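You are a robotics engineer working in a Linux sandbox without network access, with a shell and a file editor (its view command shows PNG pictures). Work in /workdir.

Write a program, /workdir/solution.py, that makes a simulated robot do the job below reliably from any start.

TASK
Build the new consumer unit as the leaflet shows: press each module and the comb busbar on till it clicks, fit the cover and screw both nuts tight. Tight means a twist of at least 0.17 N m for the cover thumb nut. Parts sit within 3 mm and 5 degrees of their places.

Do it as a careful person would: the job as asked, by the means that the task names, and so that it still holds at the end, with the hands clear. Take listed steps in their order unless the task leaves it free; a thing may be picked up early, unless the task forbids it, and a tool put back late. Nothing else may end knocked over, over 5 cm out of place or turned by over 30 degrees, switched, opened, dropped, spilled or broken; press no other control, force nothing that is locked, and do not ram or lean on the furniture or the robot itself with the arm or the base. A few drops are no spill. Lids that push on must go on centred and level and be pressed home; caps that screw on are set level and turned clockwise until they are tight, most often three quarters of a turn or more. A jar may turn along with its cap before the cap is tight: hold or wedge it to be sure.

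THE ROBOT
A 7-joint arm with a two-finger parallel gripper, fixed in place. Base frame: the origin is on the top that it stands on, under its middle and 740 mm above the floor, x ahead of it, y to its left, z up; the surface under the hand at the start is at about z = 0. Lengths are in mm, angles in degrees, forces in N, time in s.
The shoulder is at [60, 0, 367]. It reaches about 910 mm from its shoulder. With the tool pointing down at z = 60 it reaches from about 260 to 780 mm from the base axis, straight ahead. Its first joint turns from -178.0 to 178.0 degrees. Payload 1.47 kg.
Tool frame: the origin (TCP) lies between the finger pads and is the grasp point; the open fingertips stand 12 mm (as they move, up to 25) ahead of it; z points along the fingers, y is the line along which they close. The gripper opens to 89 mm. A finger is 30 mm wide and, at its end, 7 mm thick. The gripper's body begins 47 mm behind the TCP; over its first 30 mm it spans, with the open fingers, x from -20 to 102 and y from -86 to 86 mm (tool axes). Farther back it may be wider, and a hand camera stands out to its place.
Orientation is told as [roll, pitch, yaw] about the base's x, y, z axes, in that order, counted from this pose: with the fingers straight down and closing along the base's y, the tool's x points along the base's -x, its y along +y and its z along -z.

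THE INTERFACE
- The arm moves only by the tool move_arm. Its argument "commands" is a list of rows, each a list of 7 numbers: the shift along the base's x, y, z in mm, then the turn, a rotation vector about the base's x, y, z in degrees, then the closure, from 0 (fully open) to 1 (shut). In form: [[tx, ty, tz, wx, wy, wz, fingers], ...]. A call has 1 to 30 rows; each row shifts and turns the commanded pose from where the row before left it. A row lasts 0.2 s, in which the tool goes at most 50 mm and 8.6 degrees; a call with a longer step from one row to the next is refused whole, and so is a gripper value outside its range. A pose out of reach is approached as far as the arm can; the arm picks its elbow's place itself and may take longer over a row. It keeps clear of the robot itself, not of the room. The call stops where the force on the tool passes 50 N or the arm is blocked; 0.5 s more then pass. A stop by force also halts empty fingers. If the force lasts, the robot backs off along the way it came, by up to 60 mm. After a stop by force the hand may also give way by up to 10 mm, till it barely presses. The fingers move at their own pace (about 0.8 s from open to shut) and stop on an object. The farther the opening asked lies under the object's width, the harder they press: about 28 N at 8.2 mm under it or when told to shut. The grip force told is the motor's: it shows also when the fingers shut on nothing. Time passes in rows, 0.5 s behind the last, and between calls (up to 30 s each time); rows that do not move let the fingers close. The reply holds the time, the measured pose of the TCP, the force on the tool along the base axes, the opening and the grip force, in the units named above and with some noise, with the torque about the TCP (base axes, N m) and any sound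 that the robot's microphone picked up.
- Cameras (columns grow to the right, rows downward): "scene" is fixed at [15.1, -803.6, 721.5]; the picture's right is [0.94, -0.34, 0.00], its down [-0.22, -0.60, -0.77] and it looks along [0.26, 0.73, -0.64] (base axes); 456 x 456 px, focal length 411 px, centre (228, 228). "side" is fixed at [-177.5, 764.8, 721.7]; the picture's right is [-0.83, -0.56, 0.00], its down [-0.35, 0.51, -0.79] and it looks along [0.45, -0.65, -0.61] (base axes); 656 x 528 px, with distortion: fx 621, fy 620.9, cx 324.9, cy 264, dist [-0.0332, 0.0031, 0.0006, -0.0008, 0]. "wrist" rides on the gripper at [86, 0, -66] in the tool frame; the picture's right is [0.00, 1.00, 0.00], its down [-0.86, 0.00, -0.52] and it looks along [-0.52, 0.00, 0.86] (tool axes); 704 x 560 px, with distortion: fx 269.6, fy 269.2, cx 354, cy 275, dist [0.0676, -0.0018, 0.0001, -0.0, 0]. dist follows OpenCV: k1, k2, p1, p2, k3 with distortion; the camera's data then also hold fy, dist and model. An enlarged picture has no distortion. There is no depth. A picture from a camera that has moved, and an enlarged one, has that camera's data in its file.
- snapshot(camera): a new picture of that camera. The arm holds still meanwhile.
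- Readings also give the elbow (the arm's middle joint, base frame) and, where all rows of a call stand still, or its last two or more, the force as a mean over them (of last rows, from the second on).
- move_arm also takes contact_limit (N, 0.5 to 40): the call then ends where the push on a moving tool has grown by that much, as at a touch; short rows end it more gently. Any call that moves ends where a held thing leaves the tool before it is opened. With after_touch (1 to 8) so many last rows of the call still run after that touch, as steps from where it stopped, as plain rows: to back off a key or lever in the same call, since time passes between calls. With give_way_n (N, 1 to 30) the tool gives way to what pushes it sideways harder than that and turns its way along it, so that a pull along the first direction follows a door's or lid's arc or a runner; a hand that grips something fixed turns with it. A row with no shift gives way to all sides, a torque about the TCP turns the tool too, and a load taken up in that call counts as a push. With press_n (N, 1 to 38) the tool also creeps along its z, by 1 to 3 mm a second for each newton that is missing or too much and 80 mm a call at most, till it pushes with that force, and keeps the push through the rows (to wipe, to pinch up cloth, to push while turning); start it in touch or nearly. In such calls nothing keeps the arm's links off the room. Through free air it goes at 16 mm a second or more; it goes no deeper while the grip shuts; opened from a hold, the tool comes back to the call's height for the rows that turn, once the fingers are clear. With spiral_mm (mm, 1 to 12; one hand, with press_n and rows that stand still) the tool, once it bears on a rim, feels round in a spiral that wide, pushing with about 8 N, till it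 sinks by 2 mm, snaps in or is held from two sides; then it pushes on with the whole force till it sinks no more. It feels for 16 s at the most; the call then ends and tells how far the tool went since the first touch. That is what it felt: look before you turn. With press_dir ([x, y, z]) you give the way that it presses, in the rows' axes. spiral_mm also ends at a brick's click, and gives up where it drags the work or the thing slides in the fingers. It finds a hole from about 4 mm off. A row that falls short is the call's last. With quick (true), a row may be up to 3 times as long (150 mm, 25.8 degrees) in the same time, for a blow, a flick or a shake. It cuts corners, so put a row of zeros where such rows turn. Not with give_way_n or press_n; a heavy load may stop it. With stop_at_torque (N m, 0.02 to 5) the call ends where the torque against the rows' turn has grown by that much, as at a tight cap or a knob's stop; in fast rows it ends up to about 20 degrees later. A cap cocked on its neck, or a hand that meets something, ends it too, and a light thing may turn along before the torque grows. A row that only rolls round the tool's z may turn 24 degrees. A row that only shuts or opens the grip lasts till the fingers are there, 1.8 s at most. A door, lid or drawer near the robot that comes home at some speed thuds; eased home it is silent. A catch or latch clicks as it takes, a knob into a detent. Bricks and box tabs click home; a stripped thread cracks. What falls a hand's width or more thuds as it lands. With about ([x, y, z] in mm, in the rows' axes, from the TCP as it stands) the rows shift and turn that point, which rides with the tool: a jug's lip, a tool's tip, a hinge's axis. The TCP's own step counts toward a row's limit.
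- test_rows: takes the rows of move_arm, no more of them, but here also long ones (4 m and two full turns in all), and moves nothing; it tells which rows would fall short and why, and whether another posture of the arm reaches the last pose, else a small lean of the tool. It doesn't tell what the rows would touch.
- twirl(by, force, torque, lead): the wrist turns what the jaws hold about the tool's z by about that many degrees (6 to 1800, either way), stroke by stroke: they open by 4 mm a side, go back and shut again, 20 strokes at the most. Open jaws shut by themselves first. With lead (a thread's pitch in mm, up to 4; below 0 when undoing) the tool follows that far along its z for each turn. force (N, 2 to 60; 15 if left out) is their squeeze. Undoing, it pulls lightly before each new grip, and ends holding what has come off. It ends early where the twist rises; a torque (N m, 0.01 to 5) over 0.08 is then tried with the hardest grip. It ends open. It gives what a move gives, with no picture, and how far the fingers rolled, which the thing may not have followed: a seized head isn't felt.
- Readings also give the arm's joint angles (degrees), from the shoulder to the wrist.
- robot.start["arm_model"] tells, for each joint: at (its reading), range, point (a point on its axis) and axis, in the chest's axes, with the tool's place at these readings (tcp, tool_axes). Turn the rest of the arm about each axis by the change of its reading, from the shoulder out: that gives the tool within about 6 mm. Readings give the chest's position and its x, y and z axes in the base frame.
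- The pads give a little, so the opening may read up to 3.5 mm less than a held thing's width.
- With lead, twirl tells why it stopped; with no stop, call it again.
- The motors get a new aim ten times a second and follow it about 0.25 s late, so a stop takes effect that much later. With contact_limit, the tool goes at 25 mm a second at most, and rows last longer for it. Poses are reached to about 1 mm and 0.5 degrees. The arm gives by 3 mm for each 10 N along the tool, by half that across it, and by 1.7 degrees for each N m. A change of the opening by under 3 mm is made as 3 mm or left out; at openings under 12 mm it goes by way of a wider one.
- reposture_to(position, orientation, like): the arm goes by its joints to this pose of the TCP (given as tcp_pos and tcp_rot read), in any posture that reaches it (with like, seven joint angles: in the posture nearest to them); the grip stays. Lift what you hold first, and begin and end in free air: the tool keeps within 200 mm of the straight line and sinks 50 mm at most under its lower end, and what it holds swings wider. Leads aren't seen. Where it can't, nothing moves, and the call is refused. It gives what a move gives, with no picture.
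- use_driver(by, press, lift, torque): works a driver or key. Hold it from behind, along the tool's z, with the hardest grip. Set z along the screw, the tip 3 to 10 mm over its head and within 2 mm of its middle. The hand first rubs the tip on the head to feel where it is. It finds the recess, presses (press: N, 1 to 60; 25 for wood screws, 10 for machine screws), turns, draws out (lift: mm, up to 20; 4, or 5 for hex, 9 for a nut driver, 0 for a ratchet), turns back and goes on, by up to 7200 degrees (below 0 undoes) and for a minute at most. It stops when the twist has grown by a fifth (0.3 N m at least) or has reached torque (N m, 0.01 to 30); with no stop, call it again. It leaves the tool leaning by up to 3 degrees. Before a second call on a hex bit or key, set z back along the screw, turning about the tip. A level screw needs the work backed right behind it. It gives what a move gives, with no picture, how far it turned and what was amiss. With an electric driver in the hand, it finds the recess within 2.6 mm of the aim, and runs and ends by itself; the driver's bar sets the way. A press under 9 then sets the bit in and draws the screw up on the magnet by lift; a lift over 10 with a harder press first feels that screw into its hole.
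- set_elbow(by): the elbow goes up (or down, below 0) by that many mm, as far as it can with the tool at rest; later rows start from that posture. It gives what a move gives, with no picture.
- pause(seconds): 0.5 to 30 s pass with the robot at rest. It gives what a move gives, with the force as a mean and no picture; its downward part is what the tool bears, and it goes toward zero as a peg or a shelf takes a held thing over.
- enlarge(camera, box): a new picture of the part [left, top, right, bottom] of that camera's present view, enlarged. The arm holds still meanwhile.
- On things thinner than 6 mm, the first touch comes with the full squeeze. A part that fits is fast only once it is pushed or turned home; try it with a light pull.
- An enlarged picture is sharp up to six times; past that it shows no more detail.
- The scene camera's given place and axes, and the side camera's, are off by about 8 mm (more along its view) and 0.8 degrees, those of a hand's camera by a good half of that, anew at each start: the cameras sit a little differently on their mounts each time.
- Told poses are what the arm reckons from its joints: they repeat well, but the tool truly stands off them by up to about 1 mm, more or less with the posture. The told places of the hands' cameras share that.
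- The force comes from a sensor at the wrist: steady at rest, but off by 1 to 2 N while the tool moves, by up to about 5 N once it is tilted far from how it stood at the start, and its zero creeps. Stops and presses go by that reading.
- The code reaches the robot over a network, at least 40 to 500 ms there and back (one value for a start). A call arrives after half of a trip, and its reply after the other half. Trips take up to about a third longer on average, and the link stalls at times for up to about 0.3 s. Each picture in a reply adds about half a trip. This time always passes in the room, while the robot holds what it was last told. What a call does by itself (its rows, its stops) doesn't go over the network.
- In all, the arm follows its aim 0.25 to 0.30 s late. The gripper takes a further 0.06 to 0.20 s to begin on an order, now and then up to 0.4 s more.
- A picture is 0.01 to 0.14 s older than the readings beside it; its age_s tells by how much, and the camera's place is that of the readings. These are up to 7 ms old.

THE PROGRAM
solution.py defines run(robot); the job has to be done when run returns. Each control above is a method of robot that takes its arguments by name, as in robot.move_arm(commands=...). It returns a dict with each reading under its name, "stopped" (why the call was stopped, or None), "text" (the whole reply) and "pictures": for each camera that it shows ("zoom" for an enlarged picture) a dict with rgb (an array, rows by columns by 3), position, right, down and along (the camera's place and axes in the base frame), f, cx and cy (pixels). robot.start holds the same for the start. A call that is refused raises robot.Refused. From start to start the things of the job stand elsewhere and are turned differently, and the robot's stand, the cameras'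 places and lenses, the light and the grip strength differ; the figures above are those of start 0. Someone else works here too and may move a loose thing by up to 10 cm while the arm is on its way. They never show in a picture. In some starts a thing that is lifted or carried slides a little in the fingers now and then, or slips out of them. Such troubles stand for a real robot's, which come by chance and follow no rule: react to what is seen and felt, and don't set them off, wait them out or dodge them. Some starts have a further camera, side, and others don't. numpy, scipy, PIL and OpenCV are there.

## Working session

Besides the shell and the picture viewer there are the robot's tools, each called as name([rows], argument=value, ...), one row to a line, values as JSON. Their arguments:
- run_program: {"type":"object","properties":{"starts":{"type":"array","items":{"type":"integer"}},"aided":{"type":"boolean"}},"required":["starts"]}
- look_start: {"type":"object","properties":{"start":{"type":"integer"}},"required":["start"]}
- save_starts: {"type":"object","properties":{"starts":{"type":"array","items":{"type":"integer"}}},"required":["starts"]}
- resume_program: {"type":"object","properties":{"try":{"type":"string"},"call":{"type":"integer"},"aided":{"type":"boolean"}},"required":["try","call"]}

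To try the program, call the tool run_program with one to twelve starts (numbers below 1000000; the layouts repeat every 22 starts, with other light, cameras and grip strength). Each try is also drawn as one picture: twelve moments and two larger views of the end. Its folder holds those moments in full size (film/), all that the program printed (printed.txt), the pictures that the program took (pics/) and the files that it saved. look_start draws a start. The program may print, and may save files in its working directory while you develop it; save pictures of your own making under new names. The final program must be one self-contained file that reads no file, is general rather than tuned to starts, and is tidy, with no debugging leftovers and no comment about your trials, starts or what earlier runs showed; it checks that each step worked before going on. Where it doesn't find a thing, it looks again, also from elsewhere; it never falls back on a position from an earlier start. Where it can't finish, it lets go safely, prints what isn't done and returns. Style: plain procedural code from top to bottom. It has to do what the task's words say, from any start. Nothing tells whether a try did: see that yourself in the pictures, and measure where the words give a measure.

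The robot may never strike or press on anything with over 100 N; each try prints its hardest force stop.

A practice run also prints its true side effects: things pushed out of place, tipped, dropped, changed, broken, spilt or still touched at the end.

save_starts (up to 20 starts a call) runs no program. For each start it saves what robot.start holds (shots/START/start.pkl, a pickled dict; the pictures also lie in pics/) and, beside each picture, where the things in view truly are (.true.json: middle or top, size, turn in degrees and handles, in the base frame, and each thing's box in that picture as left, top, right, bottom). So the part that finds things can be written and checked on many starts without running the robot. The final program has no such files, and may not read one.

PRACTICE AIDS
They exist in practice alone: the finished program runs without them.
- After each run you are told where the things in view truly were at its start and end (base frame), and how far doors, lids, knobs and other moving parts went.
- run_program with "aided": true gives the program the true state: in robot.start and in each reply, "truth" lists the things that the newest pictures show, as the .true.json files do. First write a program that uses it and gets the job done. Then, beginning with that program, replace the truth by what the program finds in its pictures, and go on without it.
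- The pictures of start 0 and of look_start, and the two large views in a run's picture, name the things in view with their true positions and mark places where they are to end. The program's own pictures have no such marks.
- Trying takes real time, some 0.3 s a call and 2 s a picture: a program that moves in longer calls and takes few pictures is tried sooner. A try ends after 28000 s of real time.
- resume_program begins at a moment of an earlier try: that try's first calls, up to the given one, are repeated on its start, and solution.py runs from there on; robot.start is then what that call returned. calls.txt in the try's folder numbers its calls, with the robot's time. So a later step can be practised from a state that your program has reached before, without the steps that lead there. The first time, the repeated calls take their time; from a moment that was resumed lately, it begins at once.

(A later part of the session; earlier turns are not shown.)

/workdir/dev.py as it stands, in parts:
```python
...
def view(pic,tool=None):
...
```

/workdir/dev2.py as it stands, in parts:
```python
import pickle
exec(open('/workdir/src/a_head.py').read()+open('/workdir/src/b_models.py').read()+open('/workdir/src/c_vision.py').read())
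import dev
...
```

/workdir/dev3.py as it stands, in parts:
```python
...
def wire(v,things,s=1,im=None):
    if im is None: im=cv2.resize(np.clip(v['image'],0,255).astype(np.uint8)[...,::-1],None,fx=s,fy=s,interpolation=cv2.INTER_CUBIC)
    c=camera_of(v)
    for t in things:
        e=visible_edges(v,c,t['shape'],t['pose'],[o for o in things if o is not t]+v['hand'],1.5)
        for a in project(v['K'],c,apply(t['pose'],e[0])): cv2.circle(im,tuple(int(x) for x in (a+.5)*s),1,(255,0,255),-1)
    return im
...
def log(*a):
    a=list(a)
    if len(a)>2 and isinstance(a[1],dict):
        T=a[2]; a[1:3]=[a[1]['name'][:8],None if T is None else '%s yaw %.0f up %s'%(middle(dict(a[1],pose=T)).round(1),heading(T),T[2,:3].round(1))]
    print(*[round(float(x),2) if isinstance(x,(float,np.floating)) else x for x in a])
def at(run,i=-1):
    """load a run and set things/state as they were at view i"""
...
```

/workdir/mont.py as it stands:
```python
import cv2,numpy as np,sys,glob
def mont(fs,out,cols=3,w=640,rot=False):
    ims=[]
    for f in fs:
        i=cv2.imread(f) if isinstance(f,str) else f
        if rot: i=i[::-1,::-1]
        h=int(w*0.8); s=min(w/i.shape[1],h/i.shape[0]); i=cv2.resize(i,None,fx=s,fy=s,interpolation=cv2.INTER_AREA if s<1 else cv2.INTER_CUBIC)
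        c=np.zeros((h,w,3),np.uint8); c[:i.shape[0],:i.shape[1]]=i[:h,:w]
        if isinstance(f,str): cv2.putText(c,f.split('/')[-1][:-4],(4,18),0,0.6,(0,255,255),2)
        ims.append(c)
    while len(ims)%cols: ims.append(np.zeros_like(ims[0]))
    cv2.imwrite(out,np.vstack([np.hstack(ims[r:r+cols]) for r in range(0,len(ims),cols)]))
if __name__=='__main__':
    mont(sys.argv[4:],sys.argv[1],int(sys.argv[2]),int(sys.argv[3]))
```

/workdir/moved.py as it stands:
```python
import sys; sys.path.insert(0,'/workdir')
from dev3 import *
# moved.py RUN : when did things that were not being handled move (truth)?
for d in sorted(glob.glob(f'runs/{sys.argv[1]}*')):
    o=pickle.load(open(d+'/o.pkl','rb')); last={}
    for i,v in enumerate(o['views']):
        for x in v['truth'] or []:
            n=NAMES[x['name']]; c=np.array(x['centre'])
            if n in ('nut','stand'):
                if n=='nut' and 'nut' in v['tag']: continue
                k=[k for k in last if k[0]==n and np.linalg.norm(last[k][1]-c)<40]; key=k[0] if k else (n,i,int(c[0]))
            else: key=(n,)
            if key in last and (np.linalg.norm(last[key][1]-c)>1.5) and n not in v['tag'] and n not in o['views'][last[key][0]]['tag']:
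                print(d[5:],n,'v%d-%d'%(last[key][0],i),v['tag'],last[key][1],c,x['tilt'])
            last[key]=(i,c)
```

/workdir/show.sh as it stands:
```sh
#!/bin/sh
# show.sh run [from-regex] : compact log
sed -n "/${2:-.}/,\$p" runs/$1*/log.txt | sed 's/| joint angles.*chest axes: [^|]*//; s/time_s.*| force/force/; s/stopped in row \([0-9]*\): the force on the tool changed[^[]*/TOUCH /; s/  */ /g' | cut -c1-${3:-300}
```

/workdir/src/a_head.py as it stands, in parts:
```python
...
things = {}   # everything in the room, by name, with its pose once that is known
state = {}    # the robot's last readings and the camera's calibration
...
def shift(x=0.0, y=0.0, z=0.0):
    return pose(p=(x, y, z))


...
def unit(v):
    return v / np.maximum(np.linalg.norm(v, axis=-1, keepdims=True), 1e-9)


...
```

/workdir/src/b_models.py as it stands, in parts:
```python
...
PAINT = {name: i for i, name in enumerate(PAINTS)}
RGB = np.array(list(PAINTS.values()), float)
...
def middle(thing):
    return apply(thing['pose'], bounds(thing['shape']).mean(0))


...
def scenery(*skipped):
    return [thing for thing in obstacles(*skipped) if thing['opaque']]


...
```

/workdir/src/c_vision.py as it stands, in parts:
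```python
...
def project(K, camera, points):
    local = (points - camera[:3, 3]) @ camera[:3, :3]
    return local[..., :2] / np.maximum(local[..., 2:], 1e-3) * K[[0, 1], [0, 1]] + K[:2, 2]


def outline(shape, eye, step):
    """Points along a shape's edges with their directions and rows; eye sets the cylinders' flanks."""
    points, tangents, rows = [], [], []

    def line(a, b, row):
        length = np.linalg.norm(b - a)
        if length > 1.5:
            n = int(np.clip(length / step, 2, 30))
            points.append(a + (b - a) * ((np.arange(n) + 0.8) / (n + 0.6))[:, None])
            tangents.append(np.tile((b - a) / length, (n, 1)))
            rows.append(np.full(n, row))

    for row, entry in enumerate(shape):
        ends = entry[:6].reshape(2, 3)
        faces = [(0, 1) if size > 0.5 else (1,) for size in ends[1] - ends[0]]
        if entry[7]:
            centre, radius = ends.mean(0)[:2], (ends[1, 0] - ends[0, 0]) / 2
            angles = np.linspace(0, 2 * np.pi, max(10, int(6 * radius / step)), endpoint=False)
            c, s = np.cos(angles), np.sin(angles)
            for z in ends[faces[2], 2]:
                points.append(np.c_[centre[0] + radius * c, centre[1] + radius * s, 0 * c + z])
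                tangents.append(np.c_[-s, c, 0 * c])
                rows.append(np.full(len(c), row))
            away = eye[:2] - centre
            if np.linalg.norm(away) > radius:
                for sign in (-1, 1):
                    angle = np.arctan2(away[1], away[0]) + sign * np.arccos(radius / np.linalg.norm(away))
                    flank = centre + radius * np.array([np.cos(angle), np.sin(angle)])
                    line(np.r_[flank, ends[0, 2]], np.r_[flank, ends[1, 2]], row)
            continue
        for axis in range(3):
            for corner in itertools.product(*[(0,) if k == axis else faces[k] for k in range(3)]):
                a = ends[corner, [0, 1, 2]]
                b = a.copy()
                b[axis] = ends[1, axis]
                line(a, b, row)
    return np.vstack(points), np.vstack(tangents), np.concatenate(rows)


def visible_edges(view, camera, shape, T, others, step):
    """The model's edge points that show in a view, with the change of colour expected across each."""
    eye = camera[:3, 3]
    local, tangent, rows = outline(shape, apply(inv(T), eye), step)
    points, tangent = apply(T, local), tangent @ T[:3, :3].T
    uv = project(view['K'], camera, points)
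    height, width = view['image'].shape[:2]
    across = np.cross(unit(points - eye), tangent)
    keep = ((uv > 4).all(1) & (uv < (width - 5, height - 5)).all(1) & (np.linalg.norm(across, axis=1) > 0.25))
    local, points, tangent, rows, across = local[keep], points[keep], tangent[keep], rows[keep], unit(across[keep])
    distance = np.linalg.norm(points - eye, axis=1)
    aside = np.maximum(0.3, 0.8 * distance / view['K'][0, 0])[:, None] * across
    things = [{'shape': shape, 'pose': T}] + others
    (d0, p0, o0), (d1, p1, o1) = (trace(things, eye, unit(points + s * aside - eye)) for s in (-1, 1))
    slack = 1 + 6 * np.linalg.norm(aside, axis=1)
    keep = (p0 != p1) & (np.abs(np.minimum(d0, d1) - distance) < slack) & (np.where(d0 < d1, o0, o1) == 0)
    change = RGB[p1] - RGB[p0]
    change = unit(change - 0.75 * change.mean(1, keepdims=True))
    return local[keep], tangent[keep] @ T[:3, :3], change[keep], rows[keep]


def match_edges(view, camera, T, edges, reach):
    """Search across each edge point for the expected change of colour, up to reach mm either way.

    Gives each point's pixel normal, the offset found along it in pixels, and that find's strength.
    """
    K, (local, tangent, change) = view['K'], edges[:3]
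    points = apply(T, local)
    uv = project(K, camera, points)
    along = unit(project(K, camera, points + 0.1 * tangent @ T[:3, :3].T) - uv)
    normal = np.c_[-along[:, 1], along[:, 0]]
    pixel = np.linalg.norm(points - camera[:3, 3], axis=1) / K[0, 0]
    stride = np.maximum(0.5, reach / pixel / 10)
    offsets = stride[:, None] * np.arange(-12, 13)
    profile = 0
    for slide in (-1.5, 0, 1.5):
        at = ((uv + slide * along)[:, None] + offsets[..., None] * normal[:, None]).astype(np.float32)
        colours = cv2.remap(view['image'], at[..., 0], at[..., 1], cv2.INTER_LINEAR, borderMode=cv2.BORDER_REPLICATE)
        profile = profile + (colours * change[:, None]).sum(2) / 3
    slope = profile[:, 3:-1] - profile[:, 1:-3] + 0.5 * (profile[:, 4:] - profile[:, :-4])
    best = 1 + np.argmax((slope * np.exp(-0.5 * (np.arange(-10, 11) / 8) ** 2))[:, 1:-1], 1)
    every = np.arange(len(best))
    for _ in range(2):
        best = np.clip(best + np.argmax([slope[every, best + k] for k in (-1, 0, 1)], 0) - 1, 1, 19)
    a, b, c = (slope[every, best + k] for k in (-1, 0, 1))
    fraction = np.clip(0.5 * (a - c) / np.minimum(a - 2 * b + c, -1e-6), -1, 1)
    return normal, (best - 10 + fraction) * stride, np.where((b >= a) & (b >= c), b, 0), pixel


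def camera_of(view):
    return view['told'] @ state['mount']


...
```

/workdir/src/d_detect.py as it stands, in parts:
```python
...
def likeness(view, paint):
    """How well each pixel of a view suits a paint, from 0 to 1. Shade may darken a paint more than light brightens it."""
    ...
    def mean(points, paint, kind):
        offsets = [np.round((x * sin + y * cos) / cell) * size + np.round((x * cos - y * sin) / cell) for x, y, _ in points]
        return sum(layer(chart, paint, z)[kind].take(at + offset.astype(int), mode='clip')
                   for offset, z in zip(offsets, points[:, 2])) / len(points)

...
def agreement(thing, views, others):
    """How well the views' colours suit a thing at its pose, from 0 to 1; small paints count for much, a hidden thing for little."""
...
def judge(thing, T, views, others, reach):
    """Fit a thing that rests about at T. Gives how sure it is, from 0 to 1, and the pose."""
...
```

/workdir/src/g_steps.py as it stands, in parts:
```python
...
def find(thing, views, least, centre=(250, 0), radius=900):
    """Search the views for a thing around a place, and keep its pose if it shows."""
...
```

View /workdir/v/a.png

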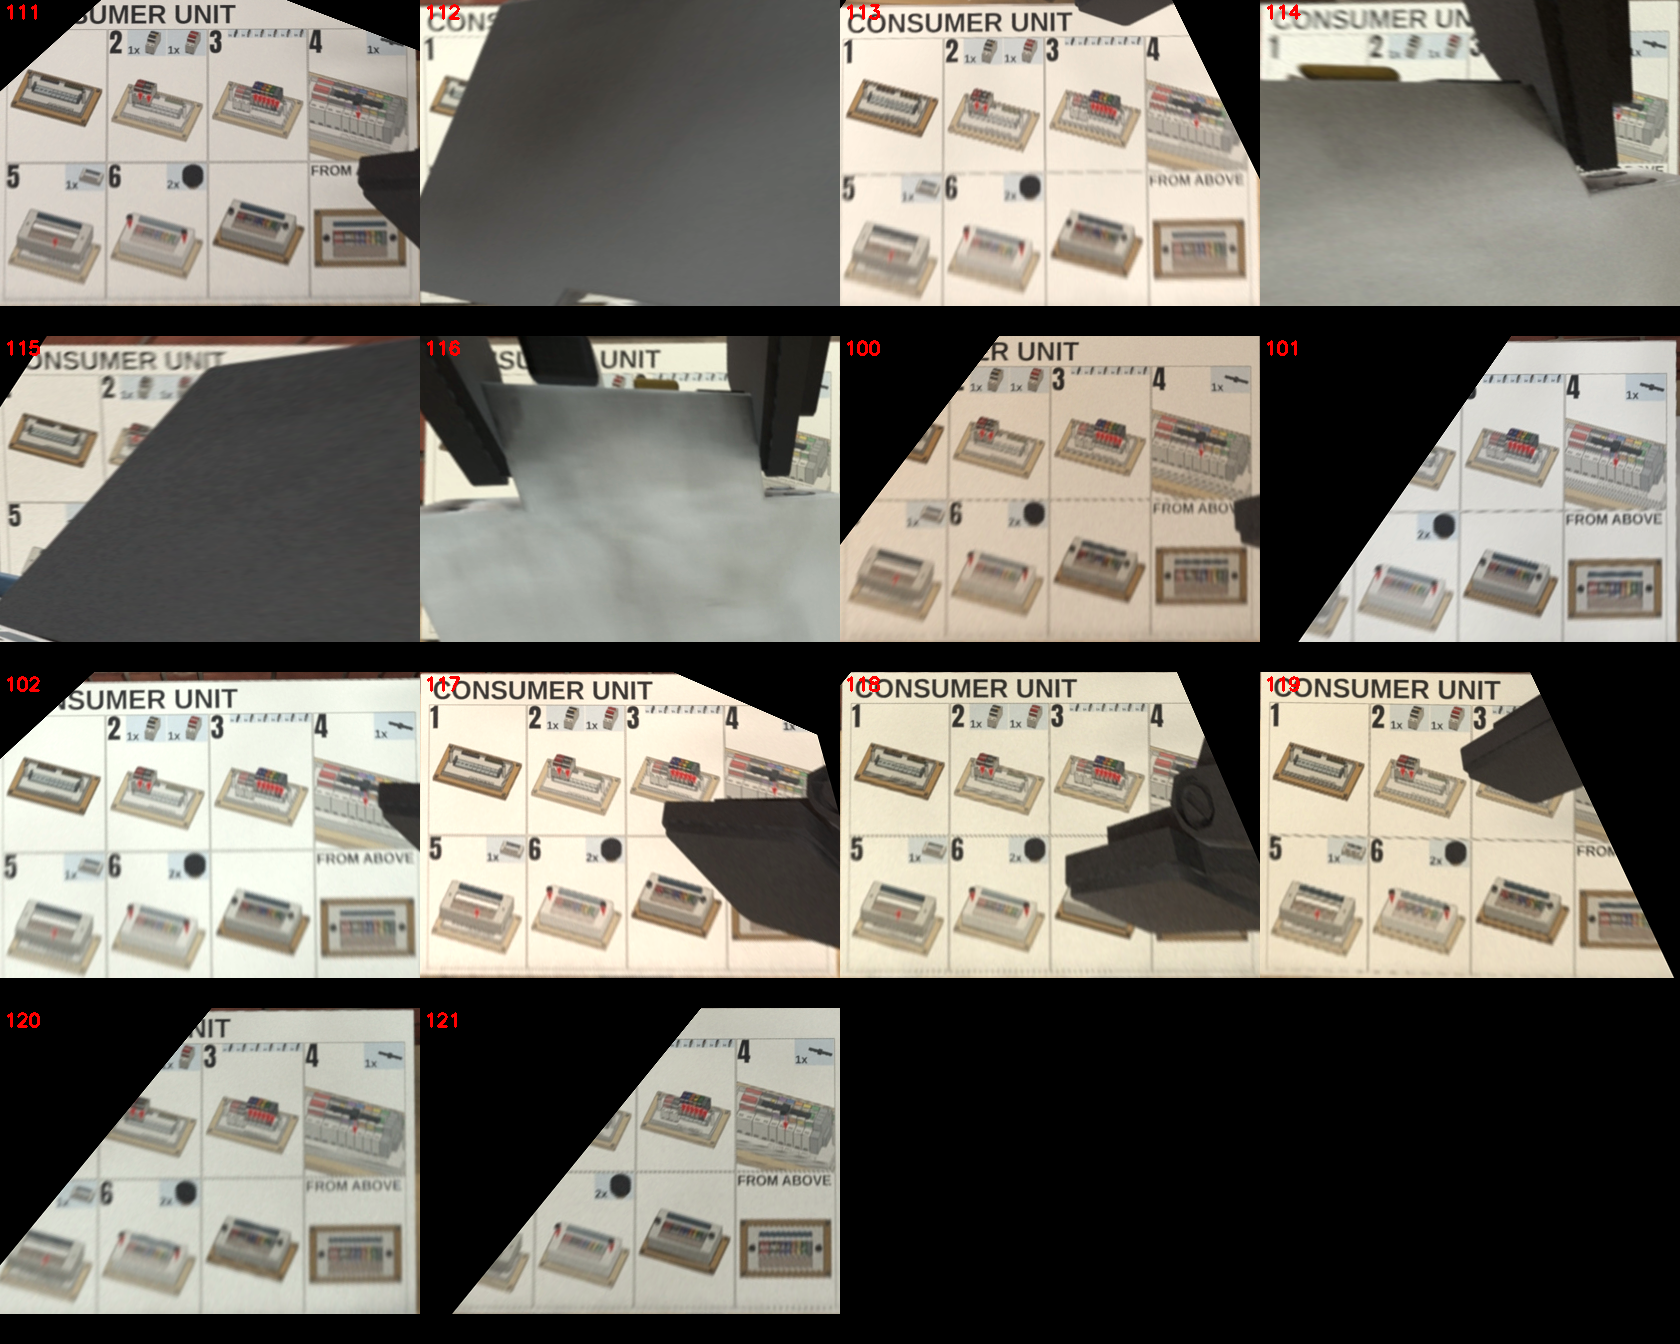

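```bash
cd /workdir; cat > t1.py <<'E'
from dev3 import *
V,t=at('019_start113',14)
k=[i for i,v in enumerate(V) if v['tag']=='busbar' and v['poses']['busbar'] is not None]
V,t=at('019_start113',k[0]); b=things['busbar']; P=V[k[3]]['poses']['busbar']; things['block']['pose']=None
print(k)
S=V[k[0]:k[0]+2]
ims=[cv2.resize(wire(v,[dict(b,pose=P)]),(440,350)) for v in V[k[0]:k[0]+3]]+[cv2.resize(cv2.cvtColor((255*likeness(v,b['paint'])).astype(np.uint8),8),(440,350)) for v in V[k[0]:k[0]+3]]
cv2.imwrite('v/b.png',np.vstack([np.hstack(ims[:3]),np.hstack(ims[3:])]))
print(judge(b,P,S,scenery(b),6), agreement(dict(b,pose=P),S,scenery(b)))
find(b,S,0,middle(b),200)
E
python3 t1.py
```

```text
[99, 100, 101, 102, 103, 104, 105, 106, 107, 108, 109, 110]
(np.float64(0.0), array([[  -0.87,    0.44,   -0.24,  245.58],
       [  -0.5 ,   -0.76,    0.43, -438.8 ],
       [   0.01,    0.49,    0.87,  119.74],
       [   0.  ,    0.  ,    0.  ,    1.  ]])) 0.0
find busbar [ 413.3 -110.1    8.5] yaw -92 up [0.  0.5 0.9] 0.44
```

View /workdir/v/b.png

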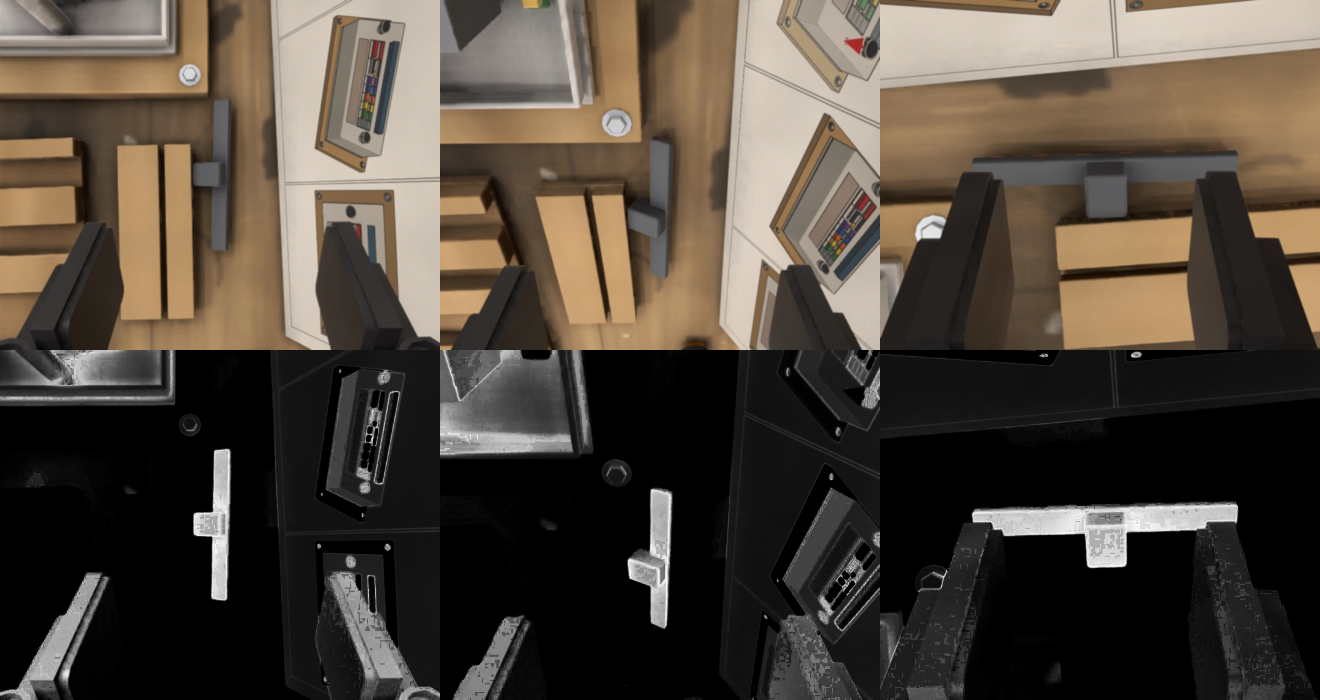

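```bash
cd /workdir; cat > t1.py <<'E'
from dev3 import *
V,t=at('019_start113',99); b=things['busbar']; things['block']['pose']=None
S=V[99:101]
print([x for a,x in t if a=='busbar'])
find(b,S,0,middle(b),200); P=b['pose']
for dx in (-6,-4,-2,0):
    s,T=judge(b,shift(dx,0,0)@P,S,scenery(b),2); log('x',b,T,s, agreement(dict(b,pose=T),S,scenery(b)))
    if dx==-4: Q=T
ims=[]
for X in (P,Q):
  for v in S:
    im=wire(v,[dict(b,pose=X)],2); c=(2*project(v['K'],camera_of(v),middle(b))).astype(int); ims.append(im[c[1]-300:c[1]+300,c[0]-150:c[0]+150])
cv2.imwrite('v/b.png',np.hstack(ims))
E
python3 t1.py
```

```text
[{'name': 'comb busbar', 'centre': [409.0, -110.0, 8.0], 'size': [106.0, 22.0, 23.0], 'yaw': -91.0, 'tilt': 28, 'foot_top_z': [-7.0, 23.0]}]
find busbar [ 413.3 -110.1    8.5] yaw -92 up [0.  0.5 0.9] 0.44
x busbar [ 407.5 -109.5    7.9] yaw -90 up [0.  0.5 0.9] 0.43 0.67
x busbar [ 409.1 -109.8    7.8] yaw -92 up [-0.   0.5  0.9] 0.5 0.74
x busbar [ 411.7 -109.4    8.1] yaw -94 up [0.  0.5 0.9] 0.4 0.6
x busbar [ 413.4 -110.3    8.8] yaw -91 up [0.  0.5 0.9] 0.43 0.52
```

View /workdir/v/b.png

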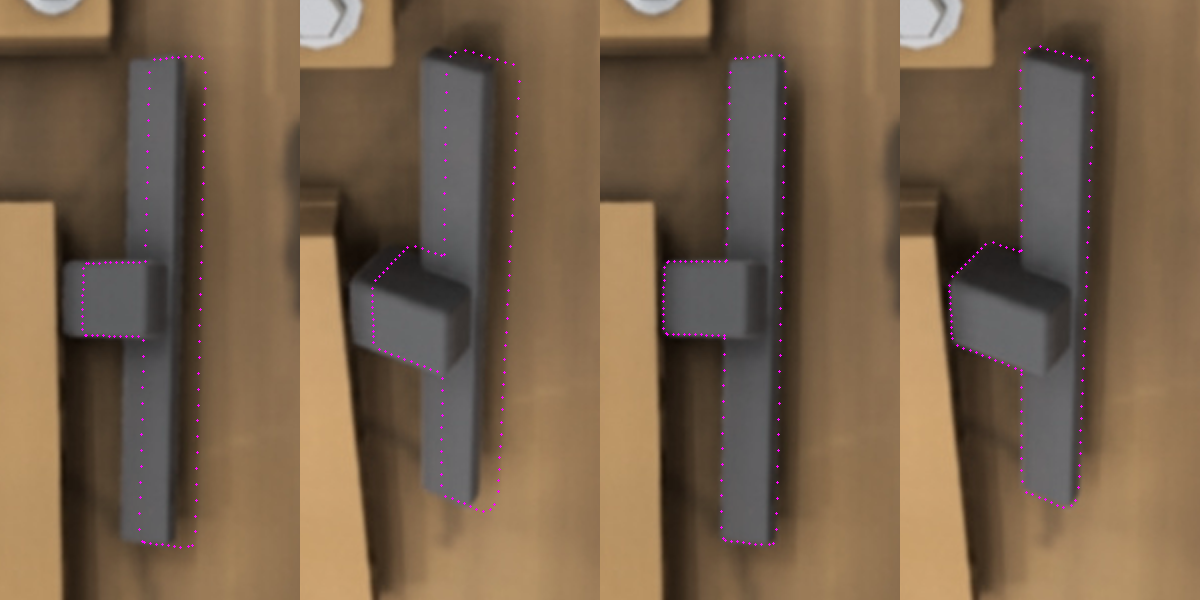

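```bash
cd /workdir; python3 - <<'E'
def sub(f,a,b,n=1):
    s=open(f).read(); assert s.count(a)>=1,(f,a); open(f,'w').write(s.replace(a,b) if n==0 else s.replace(a,b,n))
sub('src/c_vision.py','''    change = unit(change - 0.75 * change.mean(1, keepdims=True))
    return local[keep], tangent[keep] @ T[:3, :3], change[keep], rows[keep]
''','''    change -= 0.75 * change.mean(1, keepdims=True)
    # Shadows on wood are as dark as slate, so there only the change of hue counts.
    by_hue, wood = (np.minimum(p0, p1) <= PAINT['pine']) & (np.maximum(p0, p1) == PAINT['slate']), unit(RGB[PAINT['wood']] * state['white'])
    change[by_hue] -= np.outer(change[by_hue] @ wood, wood)
    return local[keep], tangent[keep] @ T[:3, :3], unit(change[keep])
''')
sub('src/c_vision.py',"K, (local, tangent, change) = view['K'], edges[:3]","K, (local, tangent, change) = view['K'], edges")
s=open('src/c_vision.py').read()
s=s.replace("with their directions and rows; eye","with their directions; eye").replace("points, tangents, rows = [], [], []","points, tangents = [], []")
s=s.replace("def line(a, b, row):","def line(a, b):").replace("            rows.append(np.full(n, row))\n","").replace("for row, entry in enumerate(shape):","for entry in shape:")
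s=s.replace("                rows.append(np.full(len(c), row))\n","").replace("ends[1, 2]], row)","ends[1, 2]])").replace("line(a, b, row)","line(a, b)")
s=s.replace(", np.vstack(tangents), np.concatenate(rows)",", np.vstack(tangents)").replace("local, tangent, rows = outline","local, tangent = outline")
s=s.replace("local, points, tangent, rows, across = local[keep], points[keep], tangent[keep], rows[keep], unit","local, points, tangent, across = local[keep], points[keep], tangent[keep], unit")
open('src/c_vision.py','w').write(s)
E
cat > t1.py <<'E'
from dev3 import *
for f in [os.path.basename(f) for f in sorted(glob.glob('runs/019*')+glob.glob('runs/020*'))]:
    V,t=at(f,14); print(f[-3:],[(x['centre'],x['yaw']) for a,x in t if a=='busbar'])
    for n in ('block','busbar'): things[n]['pose']=None
    b=things['busbar']; find(b,V[:8],0.29); P=b['pose']
    k=[i for i,v in enumerate(V) if v['tag']=='busbar' and v['poses']['busbar'] is not None]
    if k:
        V,t=at(f,k[0]); b=things['busbar']; b['pose']=P; things['block']['pose']=None
        find(b,V[k[0]:k[0]+2],0.29,middle(b),200)
E
timeout 570 python3 t1.py
```

```text
111 [([448.0, -362.0, 8.0], 79.0)]
find busbar [ 448.9 -361.4    7.6] yaw 79 up [-0.   0.5  0.9] 0.76
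find busbar [ 448.2 -361.5    7.1] yaw 79 up [-0.   0.5  0.9] 0.88
112 [([415.0, -334.0, 8.0], -115.0)]
find busbar [ 416.  -333.6    8.3] yaw -115 up [0.  0.5 0.9] 0.76
find busbar [ 414.8 -333.9    7.5] yaw -114 up [-0.   0.5  0.9] 0.82
113 [([409.0, -110.0, 8.0], -91.0)]
find busbar [ 409.1 -109.4    9.6] yaw -92 up [0.  0.5 0.9] 0.73
find busbar [ 408.9 -110.     7.3] yaw -92 up [-0.   0.5  0.9] 0.8
114 [([447.0, -282.0, 8.0], -67.0)]
find busbar [ 446.9 -281.3    9.3] yaw -66 up [-0.   0.5  0.9] 0.76
find busbar [ 447.7 -281.4    7.6] yaw -66 up [0.  0.5 0.9] 0.84
115 [([225.0, -432.0, 8.0], 48.0)]
find busbar [ 224.8 -431.7    7.6] yaw 48 up [-0.   0.5  0.9] 0.75
find busbar [ 224.1 -431.8    7.3] yaw 49 up [-0.   0.5  0.9] 0.9
116 [([291.0, -743.0, 8.0], 2.0)]
find busbar [ 292.  -742.4    8.1] yaw 2 up [-0.   0.5  0.9] 0.67
find busbar [ 290.5 -742.9    7.6] yaw 2 up [0.  0.5 0.9] 0.75
100 [([406.0, -82.0, 19.0], -93.0)]
find busbar [407.4 -83.   19.3] yaw -93 up [0. 0. 1.] 0.7
find busbar [406.8 -83.5  19.1] yaw -93 up [-0.  0.  1.] 0.6
101 [([257.0, -202.0, 8.0], 95.0)]
find busbar [ 256.2 -202.1    7.7] yaw 95 up [-0.   0.5  0.9] 0.74
find busbar [ 256.2 -202.4    7.7] yaw 95 up [-0.   0.5  0.9] 0.88
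102 [([350.0, -300.0, 19.0], -92.0)]
find busbar [ 350.6 -299.2   19.2] yaw -92 up [0. 0. 1.] 0.7
117 [([261.0, -372.0, 8.0], 126.0)]
find busbar [ 260.9 -372.     7.6] yaw 126 up [-0.   0.5  0.9] 0.78
find busbar [ 260.6 -372.5    7.6] yaw 126 up [-0.   0.5  0.9] 0.93
118 [([92.0, -471.0, 19.0], -128.0)]
find busbar [  92.6 -470.4   19.1] yaw -129 up [-0.  0.  1.] 0.71
find busbar [  92.3 -470.5   19. ] yaw -128 up [-0.  0.  1.] 0.75
119 [([541.0, -363.0, 8.0], -13.0)]
find busbar [ 543.8 -362.7    7.6] yaw -13 up [-0.   0.5  0.9] 0.69
find busbar [ 539.5 -363.3    7.6] yaw -13 up [0.  0.5 0.9] 0.78
120 [([245.0, -386.0, 8.0], -133.0)]
find busbar [ 245.  -385.7    7.6] yaw -133 up [0.  0.5 0.9] 0.75
find busbar [ 245.3 -386.2    7.6] yaw -132 up [0.  0.5 0.9] 0.78
121 [([395.0, -78.0, 8.0], 34.0)]
find busbar [393.2 -78.2   7.7] yaw 34 up [-0.   0.5  0.9] 0.69
```

```bash
cd /workdir; grep -h twirl runs/020_start1{17,19,20}/log.txt | cut -c1-330 | sed 's/time_s.*force: \[[^]]*\]//' | head -8; grep -h ' seated' runs/019*/log.txt runs/020*/log.txt | awk '{$1=$2=$3="";print}' | tr -d '[]' | awk '{printf "%s|%s %s %s  ", $2,$3,$4,$5; if(NR%8==0)print ""}'; echo; python3 moved.py 020 2>&1 | tail -12
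```

```text
[621 v122 1130s] twirl [0.9 0.5 3.4]  | torque: [-0.02, -0.24, 0.0] | finger_gap: 37.6 | grip_force: 0.0 | joint angles: [-32.9, -17.6, 31.8, 172.3, 21.7, 23.9, 167.8] | elbow: [36.1, 48.0, 6
[622 v122 1191s] twirl [0.5 0.1 1.5]  | torque: [-0.01, -0.19, 0.0] | finger_gap: 37.6 | grip_force: 0.0 | joint angles: [-33.0, -16.6, 31.2, 172.1, 22.0, 23.7, 157.4] | elbow: [40.9, 45.1, 661
[623 v122 1226s] STOP twirl the twist at the wrist rose to the torque asked for [310.7, -37.6, 128.7] 37.60
[623 v122 1226s] twirl [0.3 0.3 0.5]  | torque: [-0.04, -0.22, 0.0] | finger_gap: 37.6 | grip_force: 0.1 | joint angles: [-9.6, -14.6, 1.3, 172.6, 1.7, 22.0, 19.5] | elbow: [37.1, 5.1, 664.0] 
[662 v130 1352s] twirl [-1.2  0.5  2.8]  | torque: [0.02, -0.26, 0.01] | finger_gap: 37.6 | grip_force: 0.1 | joint angles: [-21.0, 3.6, -24.5, 152.5, 1.4, 22.9, 154.3] | elbow: [113.9, -44
[663 v130 1413s] twirl [-1.   1.1 -1.2]  | torque: [0.01, -0.23, -0.02] | finger_gap: 37.6 | grip_force: 0.1 | joint angles: [-12.9, 5.1, -32.2, 151.7, 4.9, 23.6, 151.3] | elbow: [122.1, -43
[664 v130 1447s] STOP twirl the twist at the wrist rose to the torque asked for [310.4, -262.1, 126.7] 37.60
[664 v130 1447s] twirl [ 0.  -0.  -1.8]  | torque: [-0.1, -0.13, -0.01] | finger_gap: 37.6 | grip_force: 0.1 | joint angles: [-0.4, 6.4, -43.7, 151.6, 7.4, 23.5, 58.3] | elbow: [129.8, -36.9, 654
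0.94|0. -0. -0.1  0.95|0.5 0.1 0.1  0.91|0.2 0.2 0.2  0.96|-0. 0.1 -0.2  0.94|-0.1 -0.1 -0.2  0.95|-0. -0.1 -0.1  0.92|0.1 -0.1 -0.1  0.74|-0.4 0.2 -0.2  
0.61|-0.1 0.2 0.8  0.90|0.2 0.2 0.7  0.88|-0.6 0.1 1.  0.88|-0.4 0.1 0.6  0.93|0.1 0.3 -0.4  0.95|-0. 0.2 -0.4  0.93|0. 0.6 -0.3  0.96|0.2 -0.1 -0.  
0.94|0.2 0.2 0.1  0.95|0.1 0. 0.2  0.96|0.2 -0.1 0.2  0.73|-0.1 0.2 0.9  0.64|-0.1 -0.3 0.7  0.87|0.3 0.8 0.1  0.94|0.1 1.2 1.1  0.88|0.3 -0.9 1.1  
0.92|0.2 -0.2 0.  0.93|0.2 -0.2 -0.3  0.91|0. 0.1 -0.2  0.97|-0.1 0.5 0.4  0.90|0.2 0.2 0.3  0.95|-0.2 0.4 0.3  0.87|0.2 0.4 0.1  0.77|0. 1.9 0.4  
0.78|0.6 0.5 1.8  0.82|0.1 0.7 0.5  0.98|0.4 -0.7 0.3  0.98|-0.3 0.5 0.7  0.94|-0.1 0.3 -0.3  0.89|0.1 0.6 0.1  0.92|-0.1 0.6 0.4  0.95|-0. 0.3 0.2  
0.96|0.3 0.3 0.4  0.95|-0.2 -0.2 -0.  0.95|0.1 0.2 0.2  0.79|-0.2 0.3 1.7  0.66|-0.3 0.1 1.  0.89|-0.2 0.7 0.4  0.86|-0.6 -0.3 1.3  0.92|-0. -0.2 1.1  
0.93|0. 0.4 0.  0.91|0.3 0.4 0.3  0.93|0.1 0.2 -0.  0.92|0.1 0.3 0.2  0.92|-0. 0.1 0.2  0.95|-0.1 0.1 -0.2  0.91|-0.1 -0. -0.  0.77|-0.2 -0. -0.4  
0.75|-0.1 -0.3 1.  0.81|-0.8 0.8 0.1  0.97|0.1 -0.1 1.  0.99|-0.7 0.1 1.1  0.94|0.2 0.5 0.1  0.93|0.2 0.6 0.2  0.91|0.3 0.3 0.  0.92|0. 0.3 -0.  
0.91|-0. -0.1 -0.1  0.91|0.1 -0.1 -0.  0.90|0.1 0.2 0.3  0.76|-0.1 -0.4 -0.2  0.88|0.1 0.5 1.2  0.82|0.4 0.1 0.7  0.98|-0.2 -0.7 1.2  0.99|-0. 0.4 0.7  
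0.95|-0.1 -0.1 0.3  0.94|0. 0.2 0.3  0.95|0.1 -0.1 0.3  0.95|0.1 0.2 0.4  0.89|-0.1 -0.2 -0.2  0.93|0.2 0.9 1.2  0.95|0.1 0.4 0.5  0.84|-0.3 1.7 2.4  
0.81|-0.2 1.8 2.1  0.81|-0.3 1.7 2.6  0.79|0.1 -0.1 1.9  0.91|0.1 0.3 0.2  0.92|-0. 0.6 0.2  0.97|0.4 0. 0.2  0.97|0.1 -0.1 0.1  0.96|0.2 -0. 0.  
0.95|0.2 -0.2 0.2  0.96|-0. -0.1 0.1  0.83|-0. -0.7 1.2  0.86|-0. -0.6 1.1  0.80|0.7 -0.7 1.  0.97|0. 0.1 0.9  0.96|0.6 -0.5 1.1  0.94|-0. 0.2 -0.3  
0.96|0. 0.6 0.3  0.94|0.1 0.4 0.3  0.94|-0.3 0.2 0.4  0.94|-0.3 0.2 0.3  0.94|-0.2 -0.5 -0.3  0.94|-0.2 0. 0.1  0.83|-0.4 0.1 0.2  0.80|-0.2 0.2 0.6  
0.80|-0.2 -0.3 1.1  0.94|-0.3 1.1 0.9  0.98|-0.1 -0.3 1.4  0.93|0.2 -0.1 -0.2  0.90|-0.1 0. 0.  0.93|-0.2 -0. 0.2  0.95|0.1 0.2 0.3  0.91|-0.2 -0.1 0.1  
0.94|0.1 0.2 0.5  0.93|-0.2 0. 0.3  0.76|0.4 0.7 1.8  0.92|0.6 0.6 0.3  0.91|0.5 0.8 0.5  0.90|0.7 0.9 0.7  0.97|-0. 0.7 0.7  0.87|0.3 0.6 0.6  
0.95|-0. 0.7 0.9  0.87|0.3 0.8 0.3  0.80|-0.3 -0.2 1.4  0.65|-0.6 0.2 1.7  0.86|-0.3 0.8 0.9  0.97|-0.3 0.1 0.9  0.96|-0.3 -0.7 2.  0.94|-0.2 0. -0.4  
0.95|-0.2 -0. -0.5  0.89|-0.3 0.4 -0.2  0.96|-0.2 0.1 -0.2  0.85|0. 0.3 0.  0.94|-0.2 -0.2 0.1  0.90|-0.2 -0.1 -0.1  0.69|-0.3 0. 0.7  0.71|-0.5 -0.1 0.8  
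0.85|0.1 0.7 0.4  0.98|0.5 -0.1 0.8  0.96|0.2 -0.2 1.  0.91|-0. 0.2 0.2  
```

```bash
cd /workdir; for f in runs/019*/log.txt runs/020*/log.txt; do grep -B4 -A4 'TROUBLE.*slipped' $f | cut -c1-170 | sed "s|^|${f:14:3} |"; done; grep -h twirl runs/020_start117/log.txt | sed -n '1p;4p' | sed 's/.*chest axes: [^|]*//'
```

```text
113 [222 v53 368s] plan True 45.00 65.00 [ 8.5  0.  72.2] [ 0.  0. -1.] [309.5  73.4  29.4]
113 [225 v54 374s] hover orange b [ 270.8 -261.    45.9] yaw -89 up [-0.1 -0.   1. ] 0.68 [1.2 0.4]
113 [231 v54 385s] grip 45.20 25.50 [-0.3, -0.4, 0.3]
113 [233 v54 387s] STOP move_arm stopped in row 4: the held thing left the tool; the commanded pose is now the measured one [271.3, -271.4, 164.5] 35.10
113 [233 v54 387s] TROUBLE orange breaker it slipped out of the fingers
113 [238 v56 394s] find orange b [ 258.3 -230.7   31.3] yaw 131 up [ 1.  0. -0.] 0.86
113 [238 v56 394s] plan False 45.00 65.00 [27.9  0.  62.7] [-0.9 -0.  -0.5] [ 240.1 -399.9    0. ]
113 [241 v57 402s] hover orange b [ 257.9 -230.9   31. ] yaw 142 up [ 1.  0. -0.] 0.88 [0.5 0.2]
113 [248 v57 413s] grip 44.70 25.50 [0.1, 0.0, 0.1]
116 [58 v19 131s] plan True 45.00 65.00 [ 0.   0.  72.2] [ 0.  0. -1.] [ 309.5 -127.7   29.1]
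116 [61 v20 141s] hover isolator [511.2 -39.7  36.7] yaw -90 up [-0. -0.  1.] 0.83 [0.8 0.1]
116 [68 v20 154s] grip 45.10 25.80 [-0.3, 0.4, 0.1]
116 [70 v20 156s] STOP move_arm stopped in row 5: the held thing left the tool; the commanded pose is now the measured one [511.2, -39.2, 174.7] 35.30
116 [70 v20 156s] TROUBLE isolator it slipped out of the fingers
116 [75 v22 163s] find isolator [543.  -77.2  17.6] yaw 24 up [-1.  0. -0.] 0.78
116 [75 v22 163s] plan False 45.90 65.90 [-18.2  42.   22.9] [1. 0. 0.] [510.1  -3.   17.8]
116 [78 v23 169s] hover isolator [542.8 -77.3  17.4] yaw 13 up [-1.  0. -0.] 0.68 [0.5 0.2]
116 [86 v23 183s] grip 45.80 25.40 [-1.0, 0.0, -0.3]
116 --
116 [378 v79 670s] hover yellow b [227.7 150.6  44.7] yaw -89 up [-0. -0.  1.] 0.69 [0.5 0.2]
116 [386 v79 684s] grip 44.80 25.10 [-2.1, 0.4, 4.3]
116 [388 v79 687s] SOUND ['heard: thud']
116 [388 v79 687s] STOP move_arm stopped in row 5: the held thing left the tool; the commanded pose is now the measured one [227.8, 143.7, 193.2] 35.30
116 [388 v79 687s] TROUBLE yellow breaker it slipped out of the fingers
116 [394 v81 694s] find yellow b [233.3 114.2  30.7] yaw 3 up [-1.  0. -0.] 0.76
116 [394 v81 694s] plan False 45.00 65.00 [-23.5  -0.   67.9] [ 0.7  0.  -0.7] [510.  -39.9   0. ]
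116 [399 v81 705s] swing off [-17. -22.   0. 178.  55.  56.  27.] [ 32. -54. -92. 181. -33.  43.  81.]
116 [400 v82 705s] hover yellow b [233.5 114.4  30.5] yaw -52 up [-1.  0.  0.] 0.58 [0.4 0.2]
116 --
116 [634 v125 1078s] hover busbar [ 290.5 -742.9    7.9] yaw 3 up [0.  0.5 0.9] 0.68 [0.4 0.9]
116 [641 v125 1091s] grip 16.10 24.60 [-0.5, 0.1, -0.5]
116 [647 v126 1100s] in hand 0.90 [-0.8 -0.3  0.2] [-0.4  0.   0.4]
116 [649 v126 1107s] reach stopped in row 4: the held thing left the tool; the commanded pose is now the measured one 1.25
116 [649 v126 1107s] TROUBLE busbar it slipped out of the fingers
116 [654 v128 1115s] find busbar [572.1 -39.9   3.9] yaw -104 up [-0.  1.  0.] 0.62
116 [654 v128 1115s] plan False 15.60 35.60 [ 0.  18.1 31.6] [ 0. -1.  0.] [519.7 -45.6  15.6]
116 [657 v129 1122s] hover busbar [573.3 -40.    2.1] yaw -104 up [-0.  1.  0.] 0.51 [2.2 0. ]
116 [664 v129 1135s] grip 16.10 24.10 [0.2, 1.0, 0.5]
119 [222 v55 394s] plan True 45.00 65.00 [ 8.5  0.  72.2] [ 0.  0. -1.] [309.2 -26.3  28.9]
119 [225 v56 402s] hover orange b [ 240.4 -364.    45.1] yaw -66 up [-0.  0.  1.] 0.67 [0.3 0.3]
119 [228 v56 411s] grip 45.20 25.30 [0.5, -0.3, 0.6]
119 [230 v56 413s] STOP move_arm stopped in row 1: the held thing left the tool; the commanded pose is now the measured one [244.1, -371.8, 104.8] 35.10
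119 [230 v56 413s] TROUBLE orange breaker it slipped out of the fingers
119 [235 v58 420s] find orange b [ 240.7 -364.2   45. ] yaw -66 up [-0.  0.  1.] 0.68
119 [235 v58 420s] plan True 45.00 65.00 [ 8.5  0.  72.2] [ 0.  0. -1.] [309.2 -26.3  28.9]
119 [238 v59 428s] hover orange b [ 240.8 -364.    45. ] yaw -66 up [-0.  0.  1.] 0.67 [0.1 0.2]
119 [246 v59 441s] grip 45.20 24.90 [0.4, -0.6, 0.6]
| fingers rolled: 1000.0 | strokes: 7
| fingers rolled: 257.0 | strokes: 4 | stopped: the twist at the wrist rose to the torque asked for
```

```bash
cd /workdir; for f in runs/019*/log.txt runs/020*/log.txt; do grep -B4 'TROUBLE.*moved in' $f | grep -v loose | cut -c1-120 | sed "s|^|${f:14:3} |"; done | grep -v -- --; grep -n height_slack old/src_019/*.py | cut -c1-140; ./show.sh 019_start116 '===== busbar' 130 | head -14
```

```text
111 [488 v102 758s] hover busbar [ 448.2 -361.8    7.2] yaw 79 up [-0.   0.5  0.9] 0.70 [0.3 0.1]
111 [491 v102 766s] grip 16.00 24.90 [0.1, 0.3, 0.4]
111 [496 v103 774s] in hand 0.66 [-0.1  0.1  1.3] [ 0.2 -3.7 -0.1]
111 [496 v103 774s] TROUBLE busbar it has moved in the fingers
113 [64 v20 139s] hover isolator [150.2 591.2  36.6] yaw -120 up [ 0. -0.  1.] 0.81 [0.7 0.2]
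113 [67 v20 147s] grip 44.70 25.00 [0.2, 0.6, 0.4]
113 [71 v21 153s] in hand 0.96 [-0.7  0.3  4.2] [-0.  -0.   0.1]
113 [71 v21 153s] TROUBLE isolator it has moved in the fingers
115 [488 v100 809s] hover busbar [ 225.8 -433.8   16. ] yaw 49 up [-0. -0.  1.] 0.39 [0.5 0.1]
115 [495 v100 822s] grip 15.90 24.90 [-0.1, -0.3, 0.0]
115 [499 v101 829s] in hand 0.26 [ 2.4 -0.4  8.6] [ 0.2 27.6  0.1]
115 [499 v101 829s] TROUBLE busbar it has moved in the fingers
116 [435 v87 766s] sight 0.68 [0.1 0.1 0. ] off [-0.3 -0.5 91.2] [-0.1  0.1  0.1]
116 [440 v87 774s] lowered [ 0.1 -0.4  0.5]
116 [441 v88 774s] in hand 0.46 [0.1 0.1 4.9] [-0.2  0.6 -0. ]
116 [441 v88 774s] TROUBLE yellow breaker it has moved in the fingers
116 [682 v133 1165s] hover busbar [509.9 -38.4  10.5] yaw 60 up [-0.  -1.  -0.2] 0.62 [0.4 0. ]
116 [688 v133 1177s] grip 16.10 25.00 [0.0, 0.5, -0.7]
116 [694 v134 1185s] in hand 0.56 [-0.5 -0.2  0.9] [ 0.3 -7.6 -0. ]
116 [694 v134 1185s] TROUBLE busbar it has moved in the fingers
101 [419 v84 814s] hover orange b [ 450.3 -160.5   37.9] yaw -120 up [ 0. -0.  1.] 0.78 [0.5 0.1]
101 [425 v84 828s] grip 44.80 25.70 [-0.4, 0.1, 0.2]
101 [430 v85 835s] in hand 0.92 [-0.5  0.4  3.9] [ 0.1 -0.1  0.1]
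101 [430 v85 835s] TROUBLE orange breaker it has moved in the fingers
119 [338 v78 584s] sight 0.76 [-0.5  0.8  0.5] off [-0.1 -0.5 90.3] [-0.2 -0.2  0.4]
119 [343 v78 592s] lowered [ 0.  -0.1  0.4]
119 [344 v79 592s] in hand 0.44 [ 0.5 -0.1  4.6] [ 0.3 -0.5 -0.4]
119 [344 v79 592s] TROUBLE green breaker it has moved in the fingers
119 [442 v98 739s] sight 0.74 [-0.3  0.1  0.4] off [ 0.  -0.8 30. ] [-0.2  0.1 -0. ]
119 [447 v98 746s] lowered [ 0.1 -0.   0.3]
119 [448 v99 746s] in hand 0.33 [-0.4  0.4  1. ] [ 0.2 -5.   0. ]
119 [448 v99 746s] TROUBLE busbar it has moved in the fingers
120 [186 v41 351s] sight 0.87 [0.  0.8 0. ] off [ 0.6 -0.7 90.2] [-0.2 -0.3  0.2]
120 [191 v41 360s] lowered [-0.3  0.3  0.5]
120 [192 v42 360s] in hand 0.90 [-0.1  0.3  2.6] [-0.1 -0.3 -0.2]
120 [192 v42 360s] TROUBLE purple breaker it has moved in the fingers
old/src_019/d_detect.py:155:    trial['pose'], edges, _ = fit(trial, views, others, (reach, reach, state['height_slack'], 0.3, 0.3, 6), reac
old/src_019/g_steps.py:10:    state.update(held=None, heard='', built=['unit'], closure=0.0, mount=np.eye(4), height_slack=10, bench=np.arra
old/src_019/g_steps.py:77:    state['height_slack'] = 1
old/src_019/y_res.py:7:    for k in ('white', 'bench', 'camera_offset', 'lens', 'height_slack'): state[k] = o['state'][k]
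[627 v122 1065s] ===== busbar
[631 v124 1070s] find busbar [ 290.7 -743. 7.6] yaw 2 up [0. 0.5 0.9] 0.74
[631 v124 1070s] plan False 15.60 35.60 [-0. 2.3 38.5] [ 0. -0.9 -0.5] [500.3 -40. 0.3]
[634 v125 1078s] hover busbar [ 290.5 -742.9 7.9] yaw 3 up [0. 0.5 0.9] 0.68 [0.4 0.9]
[641 v125 1091s] grip 16.10 24.60 [-0.5, 0.1, -0.5]
[647 v126 1100s] in hand 0.90 [-0.8 -0.3 0.2] [-0.4 0. 0.4]
[649 v126 1107s] reach stopped in row 4: the held thing left the tool; the commanded pose is now the measured one 1.25
[649 v126 1107s] TROUBLE busbar it slipped out of the fingers
[654 v128 1115s] find busbar [572.1 -39.9 3.9] yaw -104 up [-0. 1. 0.] 0.62
[654 v128 1115s] plan False 15.60 35.60 [ 0. 18.1 31.6] [ 0. -1. 0.] [519.7 -45.6 15.6]
[657 v129 1122s] hover busbar [573.3 -40. 2.1] yaw -104 up [-0. 1. 0.] 0.51 [2.2 0. ]
[664 v129 1135s] grip 16.10 24.10 [0.2, 1.0, 0.5]
[668 v130 1140s] in hand 0.81 [-0.9 -0.3 2. ] [-0.1 0.1 0.1]
[672 v130 1148s] put -4.09
```

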